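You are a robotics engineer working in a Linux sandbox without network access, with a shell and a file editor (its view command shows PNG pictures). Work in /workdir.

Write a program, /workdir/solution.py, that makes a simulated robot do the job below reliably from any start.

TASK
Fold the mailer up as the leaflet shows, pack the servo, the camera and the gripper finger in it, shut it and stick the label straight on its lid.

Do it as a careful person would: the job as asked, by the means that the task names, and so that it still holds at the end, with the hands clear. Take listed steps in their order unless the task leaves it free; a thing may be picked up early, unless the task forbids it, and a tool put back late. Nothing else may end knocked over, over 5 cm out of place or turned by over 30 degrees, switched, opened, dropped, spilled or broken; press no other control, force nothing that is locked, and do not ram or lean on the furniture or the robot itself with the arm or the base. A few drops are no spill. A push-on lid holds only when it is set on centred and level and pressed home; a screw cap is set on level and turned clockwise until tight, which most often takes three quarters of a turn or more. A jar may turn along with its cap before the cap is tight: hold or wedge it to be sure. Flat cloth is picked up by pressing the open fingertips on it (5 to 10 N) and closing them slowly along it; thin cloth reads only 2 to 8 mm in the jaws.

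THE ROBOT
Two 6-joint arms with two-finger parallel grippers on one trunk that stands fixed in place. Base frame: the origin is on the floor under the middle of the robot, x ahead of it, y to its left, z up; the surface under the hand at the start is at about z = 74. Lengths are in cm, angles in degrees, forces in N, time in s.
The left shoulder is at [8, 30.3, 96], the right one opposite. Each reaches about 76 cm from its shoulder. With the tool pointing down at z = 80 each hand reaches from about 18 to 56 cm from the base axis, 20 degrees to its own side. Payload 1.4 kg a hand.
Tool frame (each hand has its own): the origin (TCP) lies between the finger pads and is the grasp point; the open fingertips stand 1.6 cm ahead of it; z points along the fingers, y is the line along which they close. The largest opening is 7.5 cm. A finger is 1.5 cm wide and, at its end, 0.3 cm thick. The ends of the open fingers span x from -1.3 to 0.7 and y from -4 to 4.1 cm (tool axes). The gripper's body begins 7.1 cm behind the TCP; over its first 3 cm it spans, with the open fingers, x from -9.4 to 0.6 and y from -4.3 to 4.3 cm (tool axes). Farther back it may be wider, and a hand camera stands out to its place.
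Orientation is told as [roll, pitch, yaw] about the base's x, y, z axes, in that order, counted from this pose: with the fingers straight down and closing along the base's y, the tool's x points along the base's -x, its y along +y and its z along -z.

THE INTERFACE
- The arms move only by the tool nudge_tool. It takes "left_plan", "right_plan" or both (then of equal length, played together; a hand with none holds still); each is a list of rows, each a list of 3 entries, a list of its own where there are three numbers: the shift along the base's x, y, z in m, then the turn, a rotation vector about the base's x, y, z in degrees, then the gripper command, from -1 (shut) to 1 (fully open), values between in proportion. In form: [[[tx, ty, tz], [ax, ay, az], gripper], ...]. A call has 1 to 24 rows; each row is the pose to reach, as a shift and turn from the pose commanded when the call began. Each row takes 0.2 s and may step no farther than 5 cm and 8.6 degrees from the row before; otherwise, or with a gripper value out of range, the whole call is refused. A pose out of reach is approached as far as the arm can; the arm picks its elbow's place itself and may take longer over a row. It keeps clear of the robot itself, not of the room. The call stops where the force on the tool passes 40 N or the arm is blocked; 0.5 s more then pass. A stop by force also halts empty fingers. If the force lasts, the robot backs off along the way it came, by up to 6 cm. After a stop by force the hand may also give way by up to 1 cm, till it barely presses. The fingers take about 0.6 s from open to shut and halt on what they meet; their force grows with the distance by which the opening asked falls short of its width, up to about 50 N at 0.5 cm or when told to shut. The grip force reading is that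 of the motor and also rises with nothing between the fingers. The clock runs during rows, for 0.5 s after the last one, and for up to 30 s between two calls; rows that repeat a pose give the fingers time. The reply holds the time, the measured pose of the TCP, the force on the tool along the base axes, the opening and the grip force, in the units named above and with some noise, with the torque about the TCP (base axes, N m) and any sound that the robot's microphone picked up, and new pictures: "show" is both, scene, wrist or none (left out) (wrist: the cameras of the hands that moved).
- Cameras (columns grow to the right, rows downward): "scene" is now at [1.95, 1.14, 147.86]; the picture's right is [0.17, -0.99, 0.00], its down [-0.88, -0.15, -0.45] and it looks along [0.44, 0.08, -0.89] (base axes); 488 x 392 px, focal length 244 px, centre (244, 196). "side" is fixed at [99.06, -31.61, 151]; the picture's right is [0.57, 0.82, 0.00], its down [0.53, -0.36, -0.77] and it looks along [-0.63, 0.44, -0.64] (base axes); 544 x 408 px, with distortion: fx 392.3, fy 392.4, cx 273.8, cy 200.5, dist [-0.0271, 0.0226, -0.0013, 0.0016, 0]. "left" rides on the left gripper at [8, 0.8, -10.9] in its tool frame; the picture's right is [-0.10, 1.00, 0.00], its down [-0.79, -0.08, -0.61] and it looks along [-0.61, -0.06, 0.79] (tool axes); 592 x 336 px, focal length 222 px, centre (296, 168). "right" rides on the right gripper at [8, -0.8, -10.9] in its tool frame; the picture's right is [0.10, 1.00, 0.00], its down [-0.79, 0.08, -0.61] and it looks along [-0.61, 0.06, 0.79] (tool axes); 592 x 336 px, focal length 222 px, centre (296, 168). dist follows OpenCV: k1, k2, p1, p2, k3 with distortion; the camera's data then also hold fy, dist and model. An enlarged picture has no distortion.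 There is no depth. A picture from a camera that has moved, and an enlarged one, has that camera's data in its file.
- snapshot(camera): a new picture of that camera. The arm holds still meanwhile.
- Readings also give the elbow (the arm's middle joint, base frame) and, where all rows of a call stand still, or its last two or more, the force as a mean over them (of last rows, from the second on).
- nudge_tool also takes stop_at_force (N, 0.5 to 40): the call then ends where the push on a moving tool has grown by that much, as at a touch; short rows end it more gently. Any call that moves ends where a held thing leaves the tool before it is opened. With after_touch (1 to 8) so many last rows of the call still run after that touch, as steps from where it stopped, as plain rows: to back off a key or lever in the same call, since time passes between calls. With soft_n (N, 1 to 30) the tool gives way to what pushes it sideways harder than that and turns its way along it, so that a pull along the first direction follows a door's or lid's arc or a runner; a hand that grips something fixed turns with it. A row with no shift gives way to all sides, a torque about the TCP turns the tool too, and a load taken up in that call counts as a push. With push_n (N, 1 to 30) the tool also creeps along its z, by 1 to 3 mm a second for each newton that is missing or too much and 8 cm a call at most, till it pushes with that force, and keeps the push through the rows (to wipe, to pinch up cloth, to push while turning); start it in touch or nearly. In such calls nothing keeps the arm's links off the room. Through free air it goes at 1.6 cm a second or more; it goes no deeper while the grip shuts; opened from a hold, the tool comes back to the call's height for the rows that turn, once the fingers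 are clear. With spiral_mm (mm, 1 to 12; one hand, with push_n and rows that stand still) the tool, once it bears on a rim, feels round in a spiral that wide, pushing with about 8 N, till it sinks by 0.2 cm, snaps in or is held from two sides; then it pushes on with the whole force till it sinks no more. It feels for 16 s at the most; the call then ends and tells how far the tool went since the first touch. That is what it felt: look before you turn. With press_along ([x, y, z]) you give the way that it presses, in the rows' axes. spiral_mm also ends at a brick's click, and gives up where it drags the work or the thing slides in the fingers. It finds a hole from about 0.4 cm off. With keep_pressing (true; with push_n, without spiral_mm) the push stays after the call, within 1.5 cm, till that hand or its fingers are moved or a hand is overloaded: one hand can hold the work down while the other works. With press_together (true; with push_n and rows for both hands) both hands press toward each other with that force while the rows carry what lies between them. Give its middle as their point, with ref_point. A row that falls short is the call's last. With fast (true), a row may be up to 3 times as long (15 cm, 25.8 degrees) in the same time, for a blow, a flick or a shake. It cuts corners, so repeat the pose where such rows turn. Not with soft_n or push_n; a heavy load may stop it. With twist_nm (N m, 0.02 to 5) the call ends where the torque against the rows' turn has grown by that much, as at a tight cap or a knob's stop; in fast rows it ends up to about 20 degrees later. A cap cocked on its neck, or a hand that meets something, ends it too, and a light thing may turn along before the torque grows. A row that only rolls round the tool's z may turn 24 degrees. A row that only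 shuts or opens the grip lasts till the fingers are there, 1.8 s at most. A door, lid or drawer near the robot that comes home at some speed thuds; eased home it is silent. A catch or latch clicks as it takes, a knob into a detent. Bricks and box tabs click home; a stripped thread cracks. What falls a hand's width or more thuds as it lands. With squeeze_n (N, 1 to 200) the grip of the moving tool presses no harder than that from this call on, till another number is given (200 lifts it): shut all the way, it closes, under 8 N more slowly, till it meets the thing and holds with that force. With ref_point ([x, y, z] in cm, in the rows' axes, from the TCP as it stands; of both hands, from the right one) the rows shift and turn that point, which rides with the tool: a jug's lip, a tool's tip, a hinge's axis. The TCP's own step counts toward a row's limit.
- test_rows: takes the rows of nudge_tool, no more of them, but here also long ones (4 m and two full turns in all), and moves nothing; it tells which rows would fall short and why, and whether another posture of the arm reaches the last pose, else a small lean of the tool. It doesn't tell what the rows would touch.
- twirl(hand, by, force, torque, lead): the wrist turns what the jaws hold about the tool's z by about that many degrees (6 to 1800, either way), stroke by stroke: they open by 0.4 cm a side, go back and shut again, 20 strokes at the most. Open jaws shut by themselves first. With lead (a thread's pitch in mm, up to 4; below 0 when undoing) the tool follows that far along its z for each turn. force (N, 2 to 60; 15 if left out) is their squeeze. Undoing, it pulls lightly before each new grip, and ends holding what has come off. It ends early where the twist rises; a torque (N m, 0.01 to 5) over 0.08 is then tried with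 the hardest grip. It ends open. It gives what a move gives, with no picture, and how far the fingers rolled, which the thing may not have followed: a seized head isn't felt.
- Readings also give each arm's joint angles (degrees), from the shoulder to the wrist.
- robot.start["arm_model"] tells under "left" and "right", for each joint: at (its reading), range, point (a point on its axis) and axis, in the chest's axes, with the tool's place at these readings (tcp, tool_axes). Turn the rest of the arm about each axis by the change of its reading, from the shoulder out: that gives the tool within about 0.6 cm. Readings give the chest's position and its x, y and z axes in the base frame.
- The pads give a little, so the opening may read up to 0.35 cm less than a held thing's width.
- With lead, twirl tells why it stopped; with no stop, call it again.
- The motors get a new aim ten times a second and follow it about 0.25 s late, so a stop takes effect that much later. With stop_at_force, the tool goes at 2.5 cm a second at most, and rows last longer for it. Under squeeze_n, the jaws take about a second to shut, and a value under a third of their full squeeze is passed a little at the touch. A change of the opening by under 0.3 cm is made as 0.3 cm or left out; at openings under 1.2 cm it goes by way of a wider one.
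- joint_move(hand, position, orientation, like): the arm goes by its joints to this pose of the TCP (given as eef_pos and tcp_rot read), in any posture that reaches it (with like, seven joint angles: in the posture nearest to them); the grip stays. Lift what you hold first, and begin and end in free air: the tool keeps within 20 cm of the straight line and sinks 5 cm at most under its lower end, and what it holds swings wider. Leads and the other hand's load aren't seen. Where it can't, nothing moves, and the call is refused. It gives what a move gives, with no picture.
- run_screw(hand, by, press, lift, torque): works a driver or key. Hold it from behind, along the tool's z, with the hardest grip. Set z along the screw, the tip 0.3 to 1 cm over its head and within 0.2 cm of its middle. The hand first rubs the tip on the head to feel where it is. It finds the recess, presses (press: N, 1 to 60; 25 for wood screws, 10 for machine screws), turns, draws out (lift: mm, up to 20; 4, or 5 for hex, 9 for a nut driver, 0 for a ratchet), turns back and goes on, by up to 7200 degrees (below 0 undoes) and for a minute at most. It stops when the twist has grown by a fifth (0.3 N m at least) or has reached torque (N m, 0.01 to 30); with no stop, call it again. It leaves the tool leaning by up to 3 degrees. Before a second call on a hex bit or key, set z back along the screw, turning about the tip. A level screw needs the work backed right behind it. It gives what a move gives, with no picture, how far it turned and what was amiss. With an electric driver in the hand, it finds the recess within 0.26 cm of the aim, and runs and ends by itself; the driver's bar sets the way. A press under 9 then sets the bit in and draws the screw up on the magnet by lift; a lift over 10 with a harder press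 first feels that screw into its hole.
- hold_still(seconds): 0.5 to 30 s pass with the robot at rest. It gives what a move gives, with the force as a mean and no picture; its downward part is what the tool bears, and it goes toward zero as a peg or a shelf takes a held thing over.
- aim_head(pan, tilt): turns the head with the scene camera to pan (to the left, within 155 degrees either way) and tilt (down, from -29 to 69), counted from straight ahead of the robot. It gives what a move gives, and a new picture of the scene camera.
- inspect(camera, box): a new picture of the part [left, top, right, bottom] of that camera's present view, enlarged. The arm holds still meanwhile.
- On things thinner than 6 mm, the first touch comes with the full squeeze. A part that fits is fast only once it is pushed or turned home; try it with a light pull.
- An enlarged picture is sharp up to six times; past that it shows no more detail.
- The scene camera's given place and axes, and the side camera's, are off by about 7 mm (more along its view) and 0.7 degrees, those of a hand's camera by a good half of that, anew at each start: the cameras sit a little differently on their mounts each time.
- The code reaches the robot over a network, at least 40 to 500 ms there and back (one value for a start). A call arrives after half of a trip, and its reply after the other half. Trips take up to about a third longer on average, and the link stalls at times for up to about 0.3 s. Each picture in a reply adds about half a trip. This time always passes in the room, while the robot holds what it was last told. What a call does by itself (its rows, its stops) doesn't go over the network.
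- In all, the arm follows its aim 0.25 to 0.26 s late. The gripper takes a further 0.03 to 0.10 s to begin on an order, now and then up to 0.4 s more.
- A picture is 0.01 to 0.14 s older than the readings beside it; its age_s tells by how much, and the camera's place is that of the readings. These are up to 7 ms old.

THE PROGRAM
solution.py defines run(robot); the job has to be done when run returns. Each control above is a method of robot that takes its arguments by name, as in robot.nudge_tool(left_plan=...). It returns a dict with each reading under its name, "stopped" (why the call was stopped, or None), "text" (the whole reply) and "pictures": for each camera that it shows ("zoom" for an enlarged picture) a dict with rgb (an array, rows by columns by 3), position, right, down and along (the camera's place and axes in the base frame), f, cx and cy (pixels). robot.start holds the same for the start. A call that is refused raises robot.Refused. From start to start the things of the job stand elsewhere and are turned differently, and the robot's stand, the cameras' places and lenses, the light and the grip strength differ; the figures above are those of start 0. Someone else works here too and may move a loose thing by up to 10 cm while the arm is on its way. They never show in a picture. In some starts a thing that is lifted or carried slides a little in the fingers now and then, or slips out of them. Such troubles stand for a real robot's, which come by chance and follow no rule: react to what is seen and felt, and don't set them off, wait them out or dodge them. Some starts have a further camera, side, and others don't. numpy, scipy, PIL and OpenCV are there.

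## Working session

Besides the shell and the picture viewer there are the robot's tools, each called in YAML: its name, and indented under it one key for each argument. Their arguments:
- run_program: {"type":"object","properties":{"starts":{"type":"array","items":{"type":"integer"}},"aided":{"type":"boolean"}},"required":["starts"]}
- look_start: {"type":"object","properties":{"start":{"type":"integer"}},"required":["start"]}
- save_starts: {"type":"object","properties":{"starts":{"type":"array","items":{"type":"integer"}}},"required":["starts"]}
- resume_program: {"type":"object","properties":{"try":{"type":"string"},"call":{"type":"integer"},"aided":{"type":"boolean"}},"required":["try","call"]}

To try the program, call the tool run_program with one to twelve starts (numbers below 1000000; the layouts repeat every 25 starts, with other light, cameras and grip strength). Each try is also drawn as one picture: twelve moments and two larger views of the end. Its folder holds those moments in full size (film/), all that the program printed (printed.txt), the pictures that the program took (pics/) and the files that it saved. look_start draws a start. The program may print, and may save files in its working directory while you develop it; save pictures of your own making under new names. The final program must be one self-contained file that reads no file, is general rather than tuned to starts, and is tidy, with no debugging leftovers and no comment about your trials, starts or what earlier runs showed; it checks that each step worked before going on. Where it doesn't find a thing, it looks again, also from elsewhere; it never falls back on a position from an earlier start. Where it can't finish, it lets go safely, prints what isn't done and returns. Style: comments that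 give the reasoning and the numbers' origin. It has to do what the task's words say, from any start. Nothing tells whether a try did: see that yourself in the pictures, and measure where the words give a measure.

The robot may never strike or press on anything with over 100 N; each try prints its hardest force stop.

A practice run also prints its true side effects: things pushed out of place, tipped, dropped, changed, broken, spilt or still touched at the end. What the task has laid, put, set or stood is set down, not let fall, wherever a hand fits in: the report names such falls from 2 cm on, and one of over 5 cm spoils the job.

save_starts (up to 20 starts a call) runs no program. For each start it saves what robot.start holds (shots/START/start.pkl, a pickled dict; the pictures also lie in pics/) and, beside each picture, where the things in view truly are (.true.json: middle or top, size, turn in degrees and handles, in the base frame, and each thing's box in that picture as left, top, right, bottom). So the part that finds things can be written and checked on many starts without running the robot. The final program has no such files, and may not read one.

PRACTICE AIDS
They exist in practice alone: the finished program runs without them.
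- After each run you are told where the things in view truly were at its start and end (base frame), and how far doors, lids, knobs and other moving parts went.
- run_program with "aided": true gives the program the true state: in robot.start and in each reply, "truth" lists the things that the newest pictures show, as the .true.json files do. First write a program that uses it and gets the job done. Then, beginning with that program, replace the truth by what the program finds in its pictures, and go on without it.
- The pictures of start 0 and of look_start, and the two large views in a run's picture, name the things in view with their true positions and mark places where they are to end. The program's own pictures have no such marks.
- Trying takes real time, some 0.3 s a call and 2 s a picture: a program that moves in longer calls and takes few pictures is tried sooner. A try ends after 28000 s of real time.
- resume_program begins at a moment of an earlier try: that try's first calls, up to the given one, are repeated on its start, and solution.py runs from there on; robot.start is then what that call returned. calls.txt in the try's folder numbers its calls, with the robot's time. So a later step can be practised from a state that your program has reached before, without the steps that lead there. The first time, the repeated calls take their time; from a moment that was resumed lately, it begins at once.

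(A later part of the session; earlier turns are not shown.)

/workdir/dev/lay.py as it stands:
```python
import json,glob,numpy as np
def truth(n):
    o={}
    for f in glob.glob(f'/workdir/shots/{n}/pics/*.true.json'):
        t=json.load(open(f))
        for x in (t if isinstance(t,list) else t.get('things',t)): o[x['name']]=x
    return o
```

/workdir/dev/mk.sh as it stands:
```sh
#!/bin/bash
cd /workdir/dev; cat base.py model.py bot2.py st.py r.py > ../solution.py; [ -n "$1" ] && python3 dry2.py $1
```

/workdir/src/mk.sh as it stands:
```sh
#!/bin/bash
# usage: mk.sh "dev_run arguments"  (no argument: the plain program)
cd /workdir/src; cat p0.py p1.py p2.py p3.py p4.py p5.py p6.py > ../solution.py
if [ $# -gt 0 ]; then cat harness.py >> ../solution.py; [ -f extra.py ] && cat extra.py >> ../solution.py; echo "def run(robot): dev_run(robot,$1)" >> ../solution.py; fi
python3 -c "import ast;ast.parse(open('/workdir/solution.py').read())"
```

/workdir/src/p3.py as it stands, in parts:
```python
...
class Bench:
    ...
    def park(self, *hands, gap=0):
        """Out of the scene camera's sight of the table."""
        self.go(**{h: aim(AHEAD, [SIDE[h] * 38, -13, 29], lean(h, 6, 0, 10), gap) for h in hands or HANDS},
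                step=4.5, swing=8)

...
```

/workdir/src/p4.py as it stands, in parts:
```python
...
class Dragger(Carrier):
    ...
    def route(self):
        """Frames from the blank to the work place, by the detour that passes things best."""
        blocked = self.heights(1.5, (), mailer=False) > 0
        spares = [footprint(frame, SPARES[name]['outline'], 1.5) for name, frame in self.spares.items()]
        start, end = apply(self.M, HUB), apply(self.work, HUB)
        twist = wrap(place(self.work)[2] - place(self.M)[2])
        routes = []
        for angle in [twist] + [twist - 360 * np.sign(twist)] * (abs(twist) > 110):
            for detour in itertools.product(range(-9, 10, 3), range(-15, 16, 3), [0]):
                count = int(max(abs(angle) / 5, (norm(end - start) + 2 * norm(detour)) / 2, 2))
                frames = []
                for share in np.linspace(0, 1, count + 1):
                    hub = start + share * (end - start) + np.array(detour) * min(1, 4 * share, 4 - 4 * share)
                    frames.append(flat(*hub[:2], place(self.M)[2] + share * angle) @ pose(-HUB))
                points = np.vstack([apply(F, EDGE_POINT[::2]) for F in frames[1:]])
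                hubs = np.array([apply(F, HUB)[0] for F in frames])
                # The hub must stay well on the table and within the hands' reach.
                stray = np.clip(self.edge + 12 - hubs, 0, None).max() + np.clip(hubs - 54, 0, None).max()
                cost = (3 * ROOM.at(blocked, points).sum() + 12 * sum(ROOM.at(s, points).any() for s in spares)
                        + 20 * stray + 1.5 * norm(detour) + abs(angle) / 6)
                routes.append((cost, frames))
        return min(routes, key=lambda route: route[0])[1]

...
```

```bash
cd /workdir/src; sed -i 's/aim(AHEAD, \[SIDE\[h\] \* 38, -13, 29\], lean(h, 6, 0, 10), gap)/aim(AHEAD, [SIDE[h] * 38, -14, 26], lean(h, 0, 8, 10), gap)/' p3.py; time python3 dry.py [9] -v
```

```text
#### layout 9
  = measuring the blank 0 0
  = finding the things 1 2
  = laying the blank straight 1 2Traceback (most recent call last):
  File "/workdir/src/dry.py", line 74, in <module>
    step()
    ~~~~^^
  File "<string>", line 1229, in lay_straight
  File "<string>", line 1162, in route
TypeError: can't multiply sequence by non-int of type 'numpy.bool'

real	0m0.907s
user	0m0.974s
sys	0m0.104s
```

```bash
cd /workdir/src; sed -i 's/for angle in \[twist\] + \[twist - 360 \* np.sign(twist)\] \* (abs(twist) > 110):/for angle in (twist, twist - 360 * np.sign(twist)) if abs(twist) > 110 else (twist,):/' p4.py; time python3 dry.py [9] -v
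```

```text
#### layout 9
  = measuring the blank 0 0
  = finding the things 1 2
  = laying the blank straight 1 2
   stroke [  41.5   -2.2 -100. ] -> [ 38.5  -3.  -90. ]
  = bending the inner walls 5 9
   8 [r body-fixture -0.2]
  = folding the back ears 14 27
   15 [l w5-fixture -14.9] [l fa-fixture -23.6] [l fb-fixture -23.2] [l body-fixture -21.2] [l motor-fixture -17.8] [l w4-fixture -5.3]
   16 [l fa-fixture -33.8] [l fb-fixture -33.3] [l body-fixture -31.4] [l motor-fixture -16.1] [l w4-fixture -15.4] [l w5-fixture -24.7]
   17 [l fa-fixture -35.8] [l fb-fixture -35.4] [l body-fixture -33.3] [l w4-fixture -17.4] [l w5-fixture -26.7]
   18 [l fa-fixture -35.3] [l fb-fixture -34.4] [l body-fixture -33.0] [l motor-fixture -20.5] [l w4-fixture -16.9] [l w5-fixture -26.1]
   19 [l fa-fixture -31.9] [l body-fixture -31.7] [l motor-fixture -25.3] [l w4-fixture -15.4] [l w5-fixture -24.3]
   20 [l fa-fixture -31.3] [l fb-fixture -30.8] [l body-fixture -28.5] [l motor-fixture -25.1] [l w4-fixture -12.6] [l w5-fixture -21.7]
   21 [l fa-fixture -34.7] [l fb-fixture -34.5] [l body-fixture -32.4] [l w4-fixture -16.5] [l w5-fixture -25.7]
   22 [l fa-fixture -34.2] [l fb-fixture -34.0] [l body-fixture -32.0] [l motor-fixture -28.4] [l w4-fixture -16.0] [l w5-fixture -25.2]
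   23 [l body-fixture -29.1] [l motor-fixture -21.5] [l w4-fixture -14.4] [l w5-fixture -21.5]
   24 [l w4-fixture -14.8] [l body-fixture -29.4] [l w5-fixture -21.3] [l motor-fixture -20.4] [l fa-fixture -26.3] [l fb-fixture -22.4]
  = raising the front wall 24 49
   25 [l fa-fixture -22.1] [l fb-fixture -21.9] [l body-fixture -20.0] [l w5-fixture -14.1] [hands cam-body 1.5]
   26 [hands cam-body 2.9]
   27 [hands cam-body 2.3] [l body-left back ear 0.0] [l fa-floor 0.0] [l fb-floor 0.1] [l body-table -2.6] [l motor-left back ear 0.1] [l motor-table 0.9] [l body-floor 0.1] [l w5-left back ear 0.2]
   28 [l body-table -4.4] [l motor-table -0.7] [l body-left back ear 0.1] [l w5-left back ear 0.1] [l body-left wall 0.1] [l motor-left wall 0.1] [l fb-left front ear 0.2] [hands w4-body 2.4] [l w5-table 0.2] [l fa-left front ear 0.2] [l body-floor 0.1] [l w5-back 0.1]
   29 [hands fore-body 2.1] [l body-table -4.4] [l motor-table -0.7] [l w5-table 0.2] [l fa-left front ear 0.2] [l fb-left front ear 0.2] [l body-floor 0.1] [l motor-left wall 0.1] [l w5-back 0.1] [hands w4-body 2.5] [l body-left wall 0.1] [l w5-left back ear 0.2] [l body-left front ear 0.0]
   30 [l body-table -4.0] [l motor-table -0.2] [l fb-left wall 0.5] [l body-left wall 0.0] [l motor-left wall 0.0] [l w5-left back ear 0.1] [l body-floor 0.1]
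   31 [l body-table -2.6] [l motor-table 1.0] [l body-floor 0.1] [l w5-left back ear 0.3]
   32 [l body-table -3.4] [l motor-table 0.3] [l body-left back ear 0.1] [l w5-left back ear 0.0] [l body-left wall 0.0] [l motor-left wall 0.2] [l body-floor 0.1]
   33 [l body-table -3.4] [l motor-table 0.3] [l body-left wall 0.0] [l motor-left wall 0.3] [l w5-left back ear 0.1] [l body-floor 0.0]
   34 [l body-table -3.2] [l motor-table 0.5] [l body-back 0.1] [l motor-left wall 0.4] [l w5-left back ear 0.1] [l body-left wall 0.1] [l body-floor 0.1]
   35 [l body-table -1.5] [l fa-left wall 0.1] [l fb-floor 0.1] [l body-left wall 0.1] [l motor-left back ear 0.2] [l cam-left front ear 0.1] [l stalk-left front ear 0.0] [l w5-left back ear 0.2] [l fa-floor 0.1] [l body-left back ear 0.1]
  = folding the right front ear 35 77
   38 [l fa-front 0.2] [l fb-front 0.2]
   39 [l fa-front 0.2] [l fb-front 0.2]
   40 [l fa-front 0.2]
   42 [r fa-right front ear 0.3]
   43 [r fa-front 0.4] [r fb-front 0.3]
   44 [r fa-front 0.5] [r fb-front 0.4]
   45 [l fa-front 0.2] [l fb-front 0.2]
  = folding the left front ear 47 100
   50 [r fa-front 0.1] [r fb-front 0.1]
   51 [r fa-front 0.1] [r fb-front 0.1]
   52 [r fb-front 0.3]
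   54 [l fb-left front ear 0.3]
   55 [l fa-front 0.1] [l fb-front 0.1]
   57 [r fa-front 0.1] [r fb-front 0.1]
  = folding the right side 59 122
   63 [r fa-right back ear 0.2] [r fb-right back ear 0.2]
   64 [r fa-right back ear 0.1] [r fb-right back ear 0.1]
   67 [l fa-left back ear 0.1] [l fb-left back ear 0.1]
   68 [l fa-left wing 0.1] [l fb-left wing 0.1]
   70 [l fa-left back ear 0.2] [l fb-left back ear 0.2] [l fb-left front ear 0.0] [l body-left front ear 0.1]
   71 [l cam-table 0.4] [l fa-left wall 0.1] [l fb-left wall 0.1] [l body-front 0.0] [l motor-front 0.5]
   80 [r fa-right inner 0.5] [r body-right inner 0.4]
   83 [r fa-right inner 0.1]
   84 [r fa-right inner 0.0] [r fb-right wall 0.1]
   85 [r fa-right inner 0.1] [r fb-right inner 0.2] [r body-right inner 0.2]
   86 [r fa-right inner 0.1] [r fb-right wall 0.1] [r body-right inner 0.1]
   87 [r fa-right inner 0.1] [r fb-right rim 0.0] [r body-right inner 0.1]
   88 [r fa-right inner 0.1] [r fb-right wall 0.1] [r body-right inner 0.1] [r motor-right inner 0.2]
   89 [r fa-right inner 0.0] [r body-right inner 0.1] [r cam-table 0.2] [r fa-right wall 0.1] [r body-right front ear 0.1]
   90 [r cam-table 0.1] [r fa-right wall 0.0] [r body-right inner 0.0]
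   91 [r cam-table -1.2] [r fa-right front ear 0.1] [r body-front 0.1] [r fa-right wall 0.1] [r body-right inner 0.1] [r motor-front 0.3] [r cam-beam 0.0] [r body-table -0.0] [r body-right front ear 0.1] [r motor-right front ear 0.3]
   92 [r body-table 0.9] [r cam-table -1.0] [r fa-right wall 0.0] [r body-front 0.1] [r motor-front 0.3]
   93 [r fb-right rim 0.4]
   94 [r fa-right rim 0.1] [r fb-right rim 0.1]
   95 [l fa-left back ear 0.2] [l fb-left back ear 0.2] [l body-left front ear 0.3] [r fa-right wall 0.1]
   96 [l body-left front ear 0.3]
  = folding the left side 97 178
   106 [l fb-left inner 0.4] [l body-left inner 0.5]
   109 [l fb-left inner 0.1]
   110 [l fa-left wall 0.3] [l fb-left inner 0.0] [l body-left inner 0.4]
   111 [l fa-left rim 0.1] [l fb-left inner 0.1] [l body-left inner 0.1]
   112 [l fa-left wall 0.1] [l fb-left inner 0.1] [l body-left inner 0.0]
   113 [l fa-left inner 0.0] [l fb-left inner 0.1] [l body-left inner 0.1]
   114 [l fa-left wall 0.0] [l fb-left inner 0.1] [l body-left inner 0.1] [l motor-left inner 0.0]
   115 [l fb-left front ear 0.0] [l body-left front ear 0.1] [l cam-table -0.2] [l body-front 0.1]
   116 [l cam-table -0.3] [l fb-left front ear 0.0] [l body-left front ear 0.1]
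   117 [l cam-table -2.3] [l fb-left inner 0.0] [l body-left inner 0.1] [l fb-left rim 0.1] [l body-front 0.1] [l motor-left front ear 0.1] [l body-table -1.0] [l body-left front ear 0.1] [l cam-beam 0.4] [l stalk-table 0.9]
   118 [l body-table 0.0] [l cam-table -2.0] [l fb-left wall 0.1] [l body-left wall 0.1] [l motor-left wall 0.5] [l fb-left inner 0.1] [l body-left front ear 0.0]
   119 [l fa-left wall 0.4] [r fa-right inner 0.1] [r fb-right wall 0.5] [l w5-flap 0.4] [r fa-right rim 0.1] [r fb-right rim 0.1]
   120 [l fa-left rim 0.1] [l fb-left rim 0.1] [l w5-flap 0.4]
   121 [l fa-left front ear 0.1] [r fa-right wall 0.1] [l fa-left rim 0.1] [l fb-left rim 0.1] [l w5-flap 0.2] [r fa-right rim 0.2] [r fb-right rim 0.2]
   122 [l fa-left rim 0.1] [l fb-left rim 0.1] [l w5-flap 0.1] [r fa-right rim 0.1] [r fb-right rim 0.1]
   123 [l w5-flap 0.2]
  = packing the servo 124 215
   take servo (0, -5)
   aside servo [28.5 40.4 28. ] -> [33. 40.  0.]
   take servo (0, 22, -1.2)
   145 [l w5-flap 0.1]
   146 [l w5-flap 0.5]
   147 [l fa-left rim 0.5] [l w5-flap 0.5]
   148 [l w5-flap 0.2]
  = packing the camera 149 248
   take camera (180, 22, -1.2)
   158 [l w5-flap 0.4]
   161 [l w5-flap 0.5]
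  = packing the gripper finger 162 269
   take gripper finger (0, 20, -1.6)
  = checking what is packed 175 290
  = bending the wings 175 290
   176 [l w5-fixture -4.1]
   177 [l w5-fixture -7.6]
   178 [l w5-fixture -12.9]
   179 [l w5-fixture -12.9] [l fa-left wing 0.2] [l fb-left wing 0.2] [r fa-right wing 0.2] [r fb-right wing 0.2]
   180 [l w5-fixture -10.3] [l fa-left wing 0.3] [r fb-right wing 0.2] [hands w5-w5 2.2]
   181 [hands w5-w5 2.9] [l fa-left wing 0.3] [l fb-left wing 0.3] [r fa-right wing 0.2] [r fb-right wing 0.2]
  = bending the flap 181 302
   182 [l cam-table 0.2] [l fa-left wall 0.3] [l fb-left wing 0.1] [r fa-right wing 0.2] [r fb-right wing 0.2]
   187 [r J5 4.4]
   190 [l fa-left wing 0.2] [l fb-left wing 0.2]
   193 [l body-fixture -24.2] [l w5-fixture -19.2] [l motor-fixture -19.8] [l w4-fixture -12.6] [l cam-fixture -31.7] [l fore-fixture -9.4] [l fb-back 0.2]
   194 [l fa-back 0.4] [l fb-lid 0.1] [l body-lid 0.1] [l fa-lid 0.1]
   195 [l fb-lid 0.1] [l body-lid 0.3]
   196 [l motor-fixture -20.4] [l w4-fixture -12.3] [l fb-back 0.1]
   197 [l motor-fixture -20.4] [l cam-fixture -29.2] [l w4-fixture -13.0] [l fb-back 0.1]
   198 [l motor-fixture -20.3] [l cam-fixture -31.3] [l w4-fixture -14.4] [l fb-lid 0.5]
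   199 [l motor-fixture -20.2] [l cam-fixture -32.3] [l w4-fixture -15.2] [r J5 4.2]
   200 [l motor-fixture -20.5] [l cam-fixture -29.5] [l fb-back 0.2] [l body-lid 0.3] [r J5 4.2]
   201 [r J5 2.6]
  = shutting the lid 201 335
   204 [l motor-fixture -20.4] [l fb-back 0.2] [l body-lid 0.1] [l fb-lid 0.2]
   205 [l motor-fixture -19.9] [l fb-lid 0.1] [l body-lid 0.2] [hands fore-fb 2.4]
   206 [hands fore-fb 2.3] [l motor-fixture -20.1] [l fb-back 0.1] [l body-lid 0.4] [l fb-lid 0.2]
   207 [l motor-fixture -20.3] [l fb-lid 0.1] [l fa-back 0.4] [l body-lid 0.4]
   208 [l fa-back 0.4] [l fb-lid 0.1]
   209 [l motor-fixture -20.5] [l fb-back 0.1]
   210 [l motor-fixture -20.4] [l cam-fixture -29.7] [l w4-fixture -14.5] [l fb-back 0.3]
   211 [l motor-fixture -20.4] [l cam-fixture -29.2] [l w4-fixture -14.5] [l fb-back 0.2]
   212 [l motor-fixture -20.4] [l cam-fixture -29.2] [l w4-fixture -14.5] [l fb-back 0.2] [r fb-flap 0.4]
   213 [l motor-fixture -20.4] [l cam-fixture -29.2] [l w4-fixture -14.5] [l fb-back 0.2]
   214 [l motor-fixture -20.7] [l fb-back 0.0] [l cam-fixture -30.7] [l w4-fixture -11.2]
   216 [r fa-lid 0.1] [r fb-lid 0.1] [r fb-flap 0.0] [r fa-front 0.2] [r fb-front 0.1] [r body-lid 0.1] [r body-flap 0.1]
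   217 [l motor-fixture -21.4] [l cam-fixture -34.0] [l w4-fixture -16.2] [l body-fixture -23.8] [l fore-fixture -6.1] [l w5-fixture -16.8]
   218 [l w5-fixture -8.7]
  = sticking the label on 218 366
   222 [r fa-fixture -1.2]
   223 [r fa-fixture -0.7]
   224 [r fa-fixture 0.3]
   234 [l fa-lid 0.2] [l fb-lid 0.2]
   238 [l fa-lid 0.1] [l fb-lid 0.1]
   239 [l fa-lid 0.1] [l fb-lid 0.1]
   240 [l fa-lid 0.1] [l fb-lid 0.1]
   241 [l w5-fixture -8.2]
   ok 242 408 work [ 38.5  -3.  -90. ]
real	0m24.179s
user	0m24.303s
sys	0m0.060s
```

```bash
cd /workdir/dev; python3 -c "
from lay import truth
T=truth(9); print(list(T.keys()))
"; ls /workdir/shots/9 /workdir/shots/9/pics; cat vis.py; ls /workdir/runs | tail -5
```

```text
['mailer', 'servo', 'mailer inside', 'camera', 'gripper finger', 'label', 'mailer left front ear', 'label feeder', 'mailer left inner wall', 'mailer left wall top', 'mailer left outer wall', 'mailer front wall', 'mailer left back ear', 'mailer right inner wall', 'mailer right wall top', 'mailer back wall']
/workdir/shots/9:
pics
start.pkl

/workdir/shots/9/pics:
000_left.json
000_left.png
000_left.true.json
000_right.json
000_right.png
000_right.true.json
000_scene.json
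000_scene.png
000_scene.true.json
000_side.json
000_side.png
000_side.true.json
from base import *
def cam_T(P): return pose(P['position'],np.c_[P['right'],P['down'],P['along']])
def proj(P,X,T=None):
    T=cam_T(P) if T is None else T
    c=(np.asarray(X,float)-T[:3,3])@T[:3,:3]
    return c[...,:2]/c[...,2:]*P['f']+[P['cx'],P['cy']]
def sheet(ims,cols,name,scale=1.,labels=None):
    ims=[cv2.imread(i) if isinstance(i,str) else i for i in ims]
    h,w=ims[0].shape[:2]; h=int(h*scale); w=int(w*scale)
    ims=[cv2.resize(i,(w,h),interpolation=cv2.INTER_AREA if scale<1 else cv2.INTER_CUBIC) for i in ims]
    for k,i in enumerate(ims): cv2.putText(i,str(labels[k] if labels else k),(4,16),0,0.5,(0,255,255),1)
    while len(ims)%cols: ims.append(np.zeros_like(ims[0]))
    cv2.imwrite(name,np.vstack([np.hstack(ims[r:r+cols]) for r in range(0,len(ims),cols)]))
def rect(P,T,ra,rb,S=30,a=0,b=1,off=0,grid=2,gamma=0.7,cT=None):
    A,B=np.meshgrid(np.arange(ra[0],ra[1],1/S),np.arange(rb[1],rb[0],-1/S))
    X=np.zeros(A.shape+(3,)); X[...,a]=A; X[...,b]=B; X[...,3-a-b]=off
    uv=proj(P,apply(T,X),cT).astype(np.float32)
    im=cv2.remap(P['rgb'][:,:,::-1],uv[...,0]-.5,uv[...,1]-.5,cv2.INTER_CUBIC)
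    im=(255*(im/255.)**gamma).astype(np.uint8)
    if grid:
        for x in range(int(ra[0]),int(ra[1])+1):
            if x%grid==0:
                c=int(round((x-ra[0])*S)); im[:,min(c,im.shape[1]-1)]=im[:,min(c,im.shape[1]-1)]*0.75; cv2.putText(im,str(x),(c+2,12),0,0.4,(0,0,255),1)
        for y in range(int(rb[0]),int(rb[1])+1):
            if y%grid==0:
                c=int(round((rb[1]-y)*S)); im[min(c,im.shape[0]-1)]=im[min(c,im.shape[0]-1)]*0.75; cv2.putText(im,str(y),(2,c-2),0,0.4,(0,0,255),1)
    return im
063_start5
063_start8
064_start13
064_start2
064_start8
```

```bash
cd /workdir/src; (time python3 dry.py "range(13)" -q > /tmp/d1.txt 2>&1) & (python3 dry.py "range(13,25)" -q > /tmp/d2.txt 2>&1); wait; cat /tmp/d1.txt /tmp/d2.txt | cut -c1-200
```

```text
#### layout 0
   stroke [ 29.7   6.8 -85. ] -> [ 38.5   2.  -90. ]
   take servo (0, 22, -1.2)
   take camera (180, 22, -1.2)
   take gripper finger (180, 37, 1.7)
ROW SHORT 174 right 20 [ 40.7 -12.4  93. ] [  1.  37. 133. -56.  11. 118.] 0.11122458233346692
   FAILED bending the flap a pose is out of the right hand's reach ['bend_flap', 'go'] 
#### layout 1
   take servo (180, 20)
   aside servo [ 35.4  14.1 149. ] -> [ 49.  24. 180.]
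   stroke [  47.2   -1.9 -158. ] -> [ 38.5   1.  -90. ]
   take servo (180, 22, -1.2)
   take camera (0, 22, -1.2)
   take gripper finger (0, 20, -1.6)
   ok 241 410 work [ 38.5   1.  -90. ]
#### layout 2
   stroke [47.7 -8.1 33. ] -> [ 42.3  -6.8 -33.6]
   stroke [ 42.3  -6.8 -33.6] -> [ 45.5  -2.  -90. ]
   FAILED folding the back ears a pose is out of the left hand's reach ['fold_back_ears', 'approach', 'go'] 
#### layout 3
   stroke [ 35.7   3.3 -99. ] -> [ 38.5  -2.  -90. ]
   take servo (180, 29, -0.2)
   take camera (0, 22, -1.2)
   take gripper finger (0, 20, -1.6)
   FAILED sticking the label on a pose is out of the right hand's reach ['stick_label', 'take_label', 'go'] 
#### layout 4
   take gripper finger (180, 20)
   aside gripper finger [  38.4   17.7 -131. ] -> [ 39.  28. 180.]
   take gripper finger (180, 20)
   aside gripper finger [ 39.  28. 180.] -> [ 39.  28. 180.]
   take gripper finger (180, 20)
   aside gripper finger [ 39.  28. 180.] -> [ 39.  28. 180.]
   take gripper finger (180, 20)
   aside gripper finger [ 39.  28. 180.] -> [ 39.  28. 180.]
   take gripper finger (180, 20)
   aside gripper finger [ 39.  28. 180.] -> [ 39.  28. 180.]
   take gripper finger (180, 20)
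   aside gripper finger [ 39.  28. 180.] -> [ 39.  28. 180.]
   take gripper finger (180, 20)
   aside gripper finger [ 39.  28. 180.] -> [ 39.  28. 180.]
   take gripper finger (180, 20)
   aside gripper finger [ 39.  28. 180.] -> [ 39.  28. 180.]
   take gripper finger (180, 20)
   aside gripper finger [ 39.  28. 180.] -> [ 39.  28. 180.]
   take gripper finger (180, 20)
   aside gripper finger [ 39.  28. 180.] -> [ 39.  28. 180.]
   take gripper finger (180, 20)
   aside gripper finger [ 39.  28. 180.] -> [ 39.  28. 180.]
   take gripper finger (180, 20)
   aside gripper finger [ 39.  28. 180.] -> [ 39.  28. 180.]
   take gripper finger (180, 20)
   aside gripper finger [ 39.  28. 180.] -> [ 39.  28. 180.]
   take gripper finger (180, 20)
   aside gripper finger [ 39.  28. 180.] -> [ 39.  28. 180.]
   FAILED laying the blank straight the blank does not come to the work place [] 
#### layout 5
   take gripper finger (0, 20)
   aside gripper finger [40.7 37.7  2. ] -> [41. 42.  0.]
   stroke [  34.2    8.1 -110. ] -> [ 38.5   9.  -90. ]
   FAILED folding the right side a pose is out of the right hand's reach ['fold_right_side', 'raise_back_wall', 'take', 'go'] 
#### layout 6
   take camera (0, 20)
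   aside camera [48.5 21.3 25. ] -> [49. 24.  0.]
   take servo (0, 20)
   aside servo [ 30.7  17.1 -54. ] -> [33. 36.  0.]
   stroke [  40.1   -6.8 -117. ] -> [ 38.5  -4.  -90. ]
   take servo (0, 22, -1.2)
   take camera (0, 22, -1.2)
   take gripper finger (0, 20, -1.6)
   FAILED sticking the label on a pose is out of the right hand's reach ['stick_label', 'take_label', 'go'] 
#### layout 7
   take servo (180, 20)
   aside servo [ 44.   19.6 101. ] -> [ 39.  34. 180.]
   stroke [ 33.5  -2.3 -78. ] -> [ 38.5  -1.  -90. ]
   take servo (180, 22, -1.2)
   take camera (0, 22, -1.2)
   take gripper finger (180, 37, 1.7)
   ok 241 409 work [ 38.5  -1.  -90. ]
#### layout 8
   take camera (0, 20)
   aside camera [44.5 23.9 -2. ] -> [43. 30.  0.]
   take servo (180, 20)
   aside servo [ 39.2  15.8 118. ] -> [ 49.  20. 180.]
   take gripper finger (0, 20)
   aside gripper finger [52.7 11.8 35. ] -> [55. 14.  0.]
   stroke [ 34.5 -18.1 -77. ] -> [ 38.5  -4.  -90. ]
   take servo (180, 22, -1.2)
   take camera (0, 22, -1.2)
   FAILED packing the gripper finger there is no way to move the gripper finger aside [] 
#### layout 9
   stroke [  41.5   -2.2 -100. ] -> [ 38.5  -3.  -90. ]
   take servo (0, -5)
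   aside servo [28.5 40.4 28. ] -> [33. 40.  0.]
   take servo (0, 22, -1.2)
   take camera (180, 22, -1.2)
   take gripper finger (0, 20, -1.6)
   ok 242 408 work [ 38.5  -3.  -90. ]
#### layout 10
   stroke [ 32.6   8.5 -93. ] -> [ 38.5   6.  -90. ]
   take servo (0, 22, -1.2)
   take camera (0, 22, -1.2)
   take gripper finger (0, 20, -1.6)
   FAILED bending the flap a pose is out of the right hand's reach ['bend_flap', 'go'] 
#### layout 11
   take servo (180, 20)
   aside servo [ 38.5  22.  145. ] -> [ 41.  30. 180.]
   take camera (0, 33)
   aside camera [47.9 11.9 33. ] -> [49. 24.  0.]
   stroke [ 33.   -9.2 -96. ] -> [ 38.5  -4.  -90. ]
   take servo (180, 22, -1.2)
   take camera (0, 29, -0.2)
   take gripper finger (0, -27)
   aside gripper finger [ 20.4  11.2 -14. ] -> [33. 28.  0.]
   take gripper finger (0, 15, -2)
   FAILED sticking the label on a pose is out of the right hand's reach ['stick_label', 'take_label', 'go'] 
#### layout 12
   take servo (180, 20)
   aside servo [ 50.3  18.3 139. ] -> [ 49.  22. 180.]
   stroke [ 39.2 -10.4  25. ] -> [ 40.6 -11.1 -45. ]
   stroke [ 40.6 -11.1 -45. ] -> [ 38.5  -4.  -90. ]
   take servo (180, 22, -1.2)
   take camera (0, 22, -1.2)
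   take gripper finger (180, 37, 1.7)
   FAILED sticking the label on a pose is out of the right hand's reach ['stick_label', 'take_label', 'go'] 
#### layout 13
   take camera (0, 20)
   aside camera [ 37.2  29.1 -50. ] -> [39. 32.  0.]
   stroke [ 42.4 -11.1  11. ] -> [ 35.8  -9.2 -54.7]
   stroke [ 35.8  -9.2 -54.7] -> [ 38.5  -2.  -90. ]
   take servo (0, -5)
   aside servo [27.7 30.7 35. ] -> [33. 26.  0.]
   take servo (0, 22, -1.2)
   take camera (0, 22, -1.2)
   take gripper finger (0, 20, -1.6)
   ok 257 431 work [ 38.5  -2.  -90. ]
#### layout 14
   stroke [ 36.4   0.5 -78. ] -> [ 42.5  -0.  -90. ]
   FAILED folding the back ears a pose is out of the left hand's reach ['fold_back_ears', 'both', 'go'] 
#### layout 15
   take camera (180, 20)
   aside camera [ 55.5   6.6 122. ] -> [ 53.  16. 180.]
   stroke [  37.6  -10.2 -112. ] -> [ 38.5  -4.  -90. ]
   take servo (0, 8)
   aside servo [30.5 35.8  7. ] -> [33. 36.  0.]
   take servo (0, 22, -1.2)
   FAILED packing the camera there is no way to move the camera aside [] 
#### layout 16
   take camera (180, 20)
   aside camera [ 39.4  15.8 131. ] -> [ 39.5  28.  180. ]
   stroke [  47.6  -10.9 -113. ] -> [ 47.  -0. -90.]
   FAILED folding the back ears a pose is out of the left hand's reach ['fold_back_ears', 'approach', 'go'] 
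#### layout 17
   take camera (180, 20)
   aside camera [ 45.5  13.7 113. ] -> [ 51.  16. 180.]
   take servo (180, 8)
   aside servo [  28.2   13.5 -163. ] -> [ 31.  26. 180.]
   stroke [ 52.  -23.9  22. ] -> [ 36.9 -19.7 -44.2]
   stroke [ 36.9 -19.7 -44.2] -> [ 38.5  -4.  -90. ]
   take servo (180, 22, -1.2)
   FAILED packing the camera there is no way to move the camera aside [] 
#### layout 18
   take camera (180, 20)
   aside camera [  36.4   23.  -147. ] -> [ 37.  30. 180.]
   stroke [  43.8   -4.4 -100. ] -> [ 38.5  -4.  -90. ]
   FAILED packing the servo there is no way to move the servo aside [] 
#### layout 19
   take gripper finger (180, 33)
   aside gripper finger [  47.3   25.9 -160. ] -> [ 47.  28. 180.]
   stroke [  36.    -4.1 -108. ] -> [ 38.5  -4.  -90. ]
   FAILED packing the servo there is no way to move the servo aside [] 
#### layout 20
   stroke [  37.8    4.7 -108. ] -> [ 40.5   2.  -90. ]
   take servo (180, 22, -1.2)
   take camera (0, 22, -1.2)
   take gripper finger (180, 37, 1.7)
ROW SHORT 174 right 20 [ 40.7 -12.4  93. ] [  1.  37. 133. -56.  11. 118.] 0.10487897194149169
   FAILED bending the flap a pose is out of the right hand's reach ['bend_flap', 'go'] 
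#### layout 21
   take camera (0, 20)
   aside camera [44.2 28.8 86. ] -> [43. 30.  0.]
   take gripper finger (0, 20)
   aside gripper finger [34.3 21.2 70. ] -> [37. 36.  0.]
   stroke [ 53.3  -4.4 141. ] -> [  41.5   -7.9 -151.9]
   stroke [  41.5   -7.9 -151.9] -> [ 38.5  -4.  -90. ]
   FAILED packing the servo there is no way to move the servo aside [] 
#### layout 22
   take servo (180, 20)
   aside servo [ 52.9  26.8 112. ] -> [ 53.5  34.  180. ]
   stroke [44.3  1.7 39. ] -> [ 41.4   0.2 -28.1]
   stroke [ 41.4   0.2 -28.1] -> [ 41.   9. -90.]
   FAILED folding the back ears a pose is out of the right hand's reach ['fold_back_ears', 'approach', 'go'] 
#### layout 23
   stroke [ 42.8  10.3 -99. ] -> [ 38.5   8.  -90. ]
   take servo (180, -5)
   aside servo [ 25.9  39.  161. ] -> [ 31.  38. 180.]
   take servo (180, 22, -1.2)
   take camera (0, 22, -1.2)
   take gripper finger (0, 20, -1.6)
   FAILED bending the flap a pose is out of the right hand's reach ['bend_flap', 'go'] 
#### layout 24
   stroke [ 39.1  -2.1 -78. ] -> [ 40.  -2. -90.]
   take servo (180, 22, -1.2)
   take camera (0, 22, -1.2)
   take gripper finger (0, 20, -1.6)
   ok 230 393 work [ 40.  -2. -90.]
real	1m12.325s
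user	1m11.749s
sys	0m0.148s
```

```bash
cd /workdir/src; rm -f extra.py; ./mk.sh "tries=1"
```

```text
(no output)
```

run_program:
  starts: [9]
  aided: true

```text
start 9: the program ran to its end; ended at 99 s after 50 calls; force stops 0; side effects: spares box is still touched; spares box front is still touched; spares box left back ear is still touched; picture: runs/065_start9/film.png
truly, at the start (base frame, cm): mailer middle [41.5, -2.2, 74.1], turned -100.0 degrees; servo middle [28.5, 40.4, 74.9], turned 28.0 degrees; mailer inside top [41.9, -2.3, 74.3], turned -100.0 degrees; camera middle [27.8, 25.1, 74.9], turned 112.0 degrees; gripper finger middle [45.3, 44.8, 74.9], turned 16.0 degrees; label middle [33.0, -38.2, 81.5], turned -105.0 degrees; mailer left front ear middle [34.4, 11.6, 74.1], turned to -0.0 degrees (shut 90.0, open 0.0); label feeder middle [37.1, -39.3, 77.7], turned -105.0 degrees; mailer left inner wall middle [45.2, 18.1, 74.1], turned to 0.0 degrees (shut 90.0, open 0.0); mailer left wall top middle [44.5, 14.5, 74.1], turned to 0.0 degrees (shut 90.0, open 0.0); mailer left outer wall middle [43.9, 10.8, 74.1], turned to 0.0 degrees (shut 90.0, open 0.0); mailer front wall middle [32.1, -0.5, 74.1], turned to 0.0 degrees (shut 90.0, open 0.0); mailer left back ear middle [53.0, 8.2, 74.1], turned to 0.0 degrees (shut 90.0, open 0.0); mailer right inner wall middle [37.8, -22.5, 74.1], turned to 0.0 degrees (shut 90.0, open 0.0); mailer right wall top middle [38.5, -18.9, 74.1], turned to 0.0 degrees (shut 90.0, open 0.0); mailer back wall middle [50.9, -3.9, 74.1], turned to -0.0 degrees (shut 90.0, open 0.0)
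truly, at the end (base frame, cm): mailer middle [39.6, -2.1, 74.1], turned -90.0 degrees; servo middle [28.5, 40.4, 74.9], turned 28.0 degrees; mailer inside top [40.0, -2.1, 74.3], turned -90.0 degrees; camera middle [27.8, 25.1, 74.9], turned 112.0 degrees; gripper finger middle [45.3, 44.8, 74.9], turned 16.0 degrees; label middle [33.0, -38.2, 81.5], turned -105.0 degrees; mailer front wall middle [30.1, -2.0, 74.2], turned to 0.0 degrees (shut 90.0, open 0.0); mailer back wall middle [49.2, -2.1, 74.1], turned to -0.0 degrees (shut 90.0, open 0.0); mailer left back ear middle [49.1, 6.9, 76.9], turned to 99.5 degrees (shut 90.0, open 0.0); mailer left outer wall middle [39.7, 11.2, 74.2], turned to 0.1 degrees (shut 90.0, open 0.0); mailer right front ear middle [30.1, -14.3, 74.2], turned to 0.0 degrees (shut 90.0, open 0.0); mailer right back ear middle [49.0, -11.5, 76.9], turned to 91.9 degrees (shut 90.0, open 0.0); mailer left front ear middle [30.3, 10.3, 74.2], turned to 0.1 degrees (shut 90.0, open 0.0); mailer left wall top middle [39.8, 14.9, 74.2], turned to 0.9 degrees (shut 90.0, open 0.0); mailer lid middle [58.6, -2.2, 74.2], turned to 0.1 degrees (shut 90.0, open 0.0); mailer right outer wall middle [39.5, -15.3, 74.2], turned to 0.0 degrees (shut 90.0, open 0.0)
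truly, parts that move: mailer left front ear turns from 90 (shut) to 0 (open) degrees: -0 at the start, -0 to 0.1 on the way, 0.1 at the end; mailer left inner wall turns from 90 (shut) to 0 (open) degrees: 0 at the start, 0 to 81.2 on the way, 40.8 at the end; mailer left wall top turns from 90 (shut) to 0 (open) degrees: 0 at the start, 0 to 10.7 on the way, 0.9 at the end; mailer left outer wall turns from 90 (shut) to 0 (open) degrees: 0 at the start, 0 to 0.1 on the way, 0.1 at the end; mailer front wall turns from 90 (shut) to 0 (open) degrees: 0 at the start, 0 to 0.1 on the way, 0 at the end; mailer left back ear turns from 90 (shut) to 0 (open) degrees: 0 at the start, 0 to 172 on the way, 99.5 at the end; mailer right inner wall turns from 90 (shut) to 0 (open) degrees: 0 at the start, 0 to 66.3 on the way, 35.8 at the end; mailer right wall top turns from 90 (shut) to 0 (open) degrees: 0 at the start, -0.1 to 9.4 on the way, 0.7 at the end
STOP Failed('a move ended early: stopped in row 12 (left hand): the arm was blocked (hand on something outside); the commanded pose is now the measured one')
```

```bash
cd /workdir; cat > src/last.sh <<'E'
#!/bin/bash
# usage: last.sh [n-th last run] [tail lines]
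d=$(ls -d /workdir/runs/* | tail -${1:-1} | head -1); echo $d; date; cut -c1-210 $d/log.txt | tail -${2:-400}
E
chmod +x src/last.sh; src/last.sh
```

```text
/workdir/runs/065_start9
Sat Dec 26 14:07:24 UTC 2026
=== 0 measuring the blank call 0 t 0 14:03:47
1 _go  l[-37.9,-14.2,25.9] e[0.1,-0.2,-0.1] F[0,0,-1] g7.50 r[38.1,-13.8,26.1] e[0.1,0.2,0.1] F[1,1,1] g7.50  MAI(41.5,-2.2,0.1,-100) SER(28.5,40.4,0.9,28) CAM(27.8,25.1,0.9,112) GRI(45.3,44.8,0.9,16) LAB(33.0,
4 _go  l[-18.5,-11.3,15.9] e[-0.2,-0.2,-0.1] F[-1,0,-1] g7.50 r[20.7,-4.0,16.1] e[-0.3,0,0.1] F[2,-1,0] g7.50  
5 _go  l[-17.5,-5.1,12.8] e[-0.1,-0.3,-0.2] F[0,-2,0] g7.50 r[18.0,1.8,12.9] e[0,0.2,-0.1] F[0,-1,0] g7.50  
6 _go  l[-23.4,0.1,18.9] e[0,-0.1,-0.1] F[0,0,-1] g7.50 r[21.8,8.3,19.0] e[-0.1,0,0] F[0,0,-1] g7.50  
7 _go  l[-13.8,-7.3,14.2] e[0.1,-0.1,0.2] F[0,-1,-1] g7.50 r[15.6,-1.8,14.0] e[0,0.1,0] F[-1,2,0] g7.50  
8 _go  l[-22.4,-5.9,19.9] e[0,-0.2,-0.1] F[-1,-3,-1] g7.50 r[23.1,2.6,19.9] e[0.2,0.2,-0.1] F[1,-1,-1] g7.50  
9 _go  l[-37.2,-22.8,26.0] e[-0.3,-0.3,0] F[-1,2,1] g00 r[37.8,-9.0,26.2] e[-0.1,0.1,0.2] F[0,1,1] g00  
CAL [  41.    -2.2 -100.3] ([41.5, -2.2, 74.1], -100.0) [260, 199, 192, 187, 200, 109, 147, 204, 200, 141, 144] {'left': array([ 0. , -1.1,  2.5, -3.5,  1. , -0.3]), 'right': array([-0.6, -1.8,  3.1, -0.8, -1.6
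=== 1 finding the things call 11 t 21 14:04:27
12 SPOT servo 3.67 [27.8 40.6 26. ] err [-0.7  0.2 -2. ]
13 SPOT camera 3.42 [ 27.2  25.1 114. ] err [-0.6  0.   2. ]
14 SPOT gripper finger 3.58 [44.5 44.8 18. ] err [-0.8  0.   2. ]
16 LABEL 1.00 [  32.5  -38.3 -105. ] 81.50 ([33.0, -38.2, 81.5], -105.0)
=== 2 laying the blank straight call 16 t 21 14:04:42
17 _go  l[-12.8,2.7,3.4] e[0.1,-0.6,0.1] F[0,-1,1] g00 r[12.9,5.3,3.5] e[0,-0.4,0.2] F[0,0,1] g00  
18 LOOK [  41.    -2.2 -100.3] err [-0.5  0.  -0.3] n 186  
19 _go  l[-13.0,2.4,0.5] e[-0.1,-1.0,0.3] F[0,-3,7] g00 r[13.3,4.9,0.5] e[0.3,-0.7,0.2] F[0,0,7] g00  
20 _go  l[-13.1,-1.0,0.6] e[-0.1,0.5,0.3] F[0,4,3] g00 r[12.2,4.9,0.6] e[0.2,-0.6,0.3] F[2,-1,5] g00  MAI(40.5,-1.7,0.1,-96) 
21 _go  l[-12.9,3.3,11.1] e[0,-0.1,-0.1] F[0,-1,-1] g00 r[12.9,5.7,11.1] e[0,0,-0.2] F[0,0,-1] g00  
22 LOOK [ 40.   -1.7 -95.8] err [-0.5 -0.1  0.2] n 203 moved 
=== 3 bending the inner walls call 22 t 39 14:04:57
23 _go  l[-25.4,-0.3,3.0] e[0,-0.3,0] F[0,0,1] g2.00 r[25.5,-0.3,2.9] e[0.1,-0.3,-0.1] F[0,0,0] g2.00  
24 LOOK [ 40.   -1.7 -95.8] err [-0.5 -0.1  0.2] n 250  {'Li': 0, 'Ri': 0}
25 _go  l[-25.4,-0.2,1.1] e[0,-0.2,-0.1] F[0,-1,1] g2.00 r[25.4,-0.2,1.2] e[0,-0.2,0] F[0,-1,1] g2.00  
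26 _go  l[-25.4,-0.2,0.2] e[0,-0.2,0.2] F[-1,0,6] g2.00 r[25.4,-0.3,0.2] e[0,-0.3,0.2] F[0,-1,6] g1.99  
27 _go  l[-23.1,-0.1,0.3] e[0.5,-0.1,0.3] F[-13,-1,5] g2.11 r[23.8,-0.2,0.3] e[0.2,-0.2,0.3] F[14,-1,5] g2.12  
28 _go  l[-23.0,-0.2,2.5] e[0.2,-0.2,0] F[-12,0,2] g2.10 r[23.4,0,2.4] e[0.2,0,0] F[12,0,1] g2.11  Ri=9 Rt=8 Li=9 Lt=9 
29 _go  l[-23.1,1.1,2.9] e[0.1,1.1,0.5] F[-11,3,2] g2.10 r[23.1,-0.2,2.6] e[0,-0.2,0.1] F[12,-2,2] g2.10  MAI(39.8,-2.0,0.1,-91) 
30 _go  l[-17.7,1.0,6.8] e[2.6,1.0,0.9] F[-2,0,5] g2.00 r[19.3,0,6.4] e[-1.0,0,0.5] F[6,1,11] g2.04  Ri=66 Rt=5 Li=81 Lt=6 
31 _go  l[-24.8,-0.4,5.9] e[0.2,-0.4,-0.1] F[0,0,0] g2.00 r[24.9,0,5.9] e[-0.1,0,-0.1] F[-1,-1,0] g2.00  Ri=37 Rt=1 Li=42 Lt=1 
32 _go  l[-24.9,-0.3,10.1] e[0.1,-0.3,0.1] F[0,-1,-1] g2.00 r[24.9,-0.1,10] e[-0.1,-0.1,0] F[0,0,0] g2.00  
33 LOOK [ 39.   -2.  -90.6] err [-0.6  0.   0.4] n 259  {'Li': 43, 'Ri': 37}
=== 4 folding the back ears call 33 t 60 14:05:35
34 _go  l[-17.0,8.8,11.3] e[0,-0.2,0.3] F[-2,-5,0] g2.00 r[16.9,9.0,11.1] e[-0.1,0,0.1] F[0,-4,0] g2.00  
35 LOOK [ 39.   -2.  -90.6] err [-0.6  0.   0.4] n 260  {'Lbe': 0, 'Rbe': 0}
36 _go  l[-16.7,8.9,1.3] e[-0.1,-0.1,0.1] F[0,0,1] g2.00 r[16.3,9.0,1.4] e[-0.3,0,0.2] F[0,-1,1] g2.00  
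37 _go  l[-16.7,8.5,0.2] e[-0.1,-0.5,0.2] F[-1,-4,5] g2.00 r[16.4,8.9,0.3] e[-0.2,-0.1,0.3] F[0,1,6] g2.00  
38 _go  l[-14.4,8.8,0.3] e[0.7,-0.2,0.3] F[-6,-1,3] g2.06 r[15.3,8.9,0.4] e[0.2,-0.1,0.4] F[8,2,6] g2.07  MAI(39.6,-2.4,0.2,-91) 
39 _go  l[-11.9,9.1,4.3] e[1.9,0.1,0.5] F[0,0,0] g2.00 r[11.8,8.9,4.0] e[-1.9,-0.1,0.3] F[-1,2,-1] g2.00  MAI(39.8,-1.9,0.2,-91) Rbe=10 Lbe=11 
40 _go  l[-17.0,8.7,2.8] e[0,-0.3,-0.2] F[1,2,0] g2.00 r[16.9,8.8,2.7] e[-0.1,-0.2,-0.3] F[0,3,0] g2.00  
41 _go  l[-16.2,8.9,0.4] e[0.1,-0.1,0.1] F[0,-1,1] g00 r[16.4,8.6,0.4] e[0.1,-0.4,0.1] F[1,0,3] g00  
42 _go  l[-13.5,8.8,3.8] e[-1.7,-0.2,0.2] F[-5,1,4] g00 r[13.1,8.9,4.1] e[1.3,-0.1,0.5] F[5,0,3] g00  Rbe=52 Lbe=48 
43 _go  l[-5.3,9.1,1.2] e[0,0.1,-0.1] F[-1,-2,2] g00 r[5.4,9.0,1.2] e[0.1,0,0] F[2,-3,4] g00  Rbe=172 Lbe=172 
44 _go  l[-19.9,9.1,11.8] e[0.1,0.1,-0.2] F[1,1,-1] g00 r[20,8.9,11.7] e[0,-0.1,-0.3] F[-1,4,0] g00  Rbe=92 Lbe=92 
45 LOOK [ 39.2  -2.  -90.4] err [-0.5  0.  -0.4] n 280  {'Lbe': 92, 'Rbe': 92}
=== 5 raising the front wall call 45 t 86 14:06:22
46 _go  l[-2.7,2.8,9.9] e[-0.2,-0.2,-0.1] F[0,2,0] g00 r[2.2,-13.0,12.1] e[0,0,0.1] F[-3,1,0] g2.00  
47 LOOK [ 39.1  -2.  -90.4] err [-0.6  0.  -0.4] n 163  {'F': 1}
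48 _go  l[-2.6,3.0,1.4] e[-0.1,0,-0.1] F[0,1,1] g00 r[2.4,-14.3,1.1] e[0.2,-0.1,-0.1] F[-1,0,0] g2.00  
49 _go  l[-3.0,2.6,-0.3] e[-0.5,-0.4,-0.6] F[-1,-1,28] g00 r[2.5,-14.4,0.2] e[0.3,-0.2,0.2] F[1,0,6] g2.00  Lbe=96 
50 _go  l[-2.2,3.0,0.6] e[0,0,0] F[1,1,3] g00 r[2.4,-12.0,0.5] e[0,0,0] F[0,-1,0] g2.00  Lbe=99 stopped in row 12 (left hand): the arm was blocked (hand on something outside); the commanded pose is now the 
FAILED Failed('a move ended early: stopped in row 12 (left hand): the arm was blocked (hand on something outside); the commanded pose is now the measured one')

STATE Ri=36 Rt=1 Rfe=0 Ro=0 Lfe=0 Li=41 Lt=1 Rbe=92 Lo=0 Lbe=99 F=0 B=-0 Rw=0 Lw=0 lid=0
```

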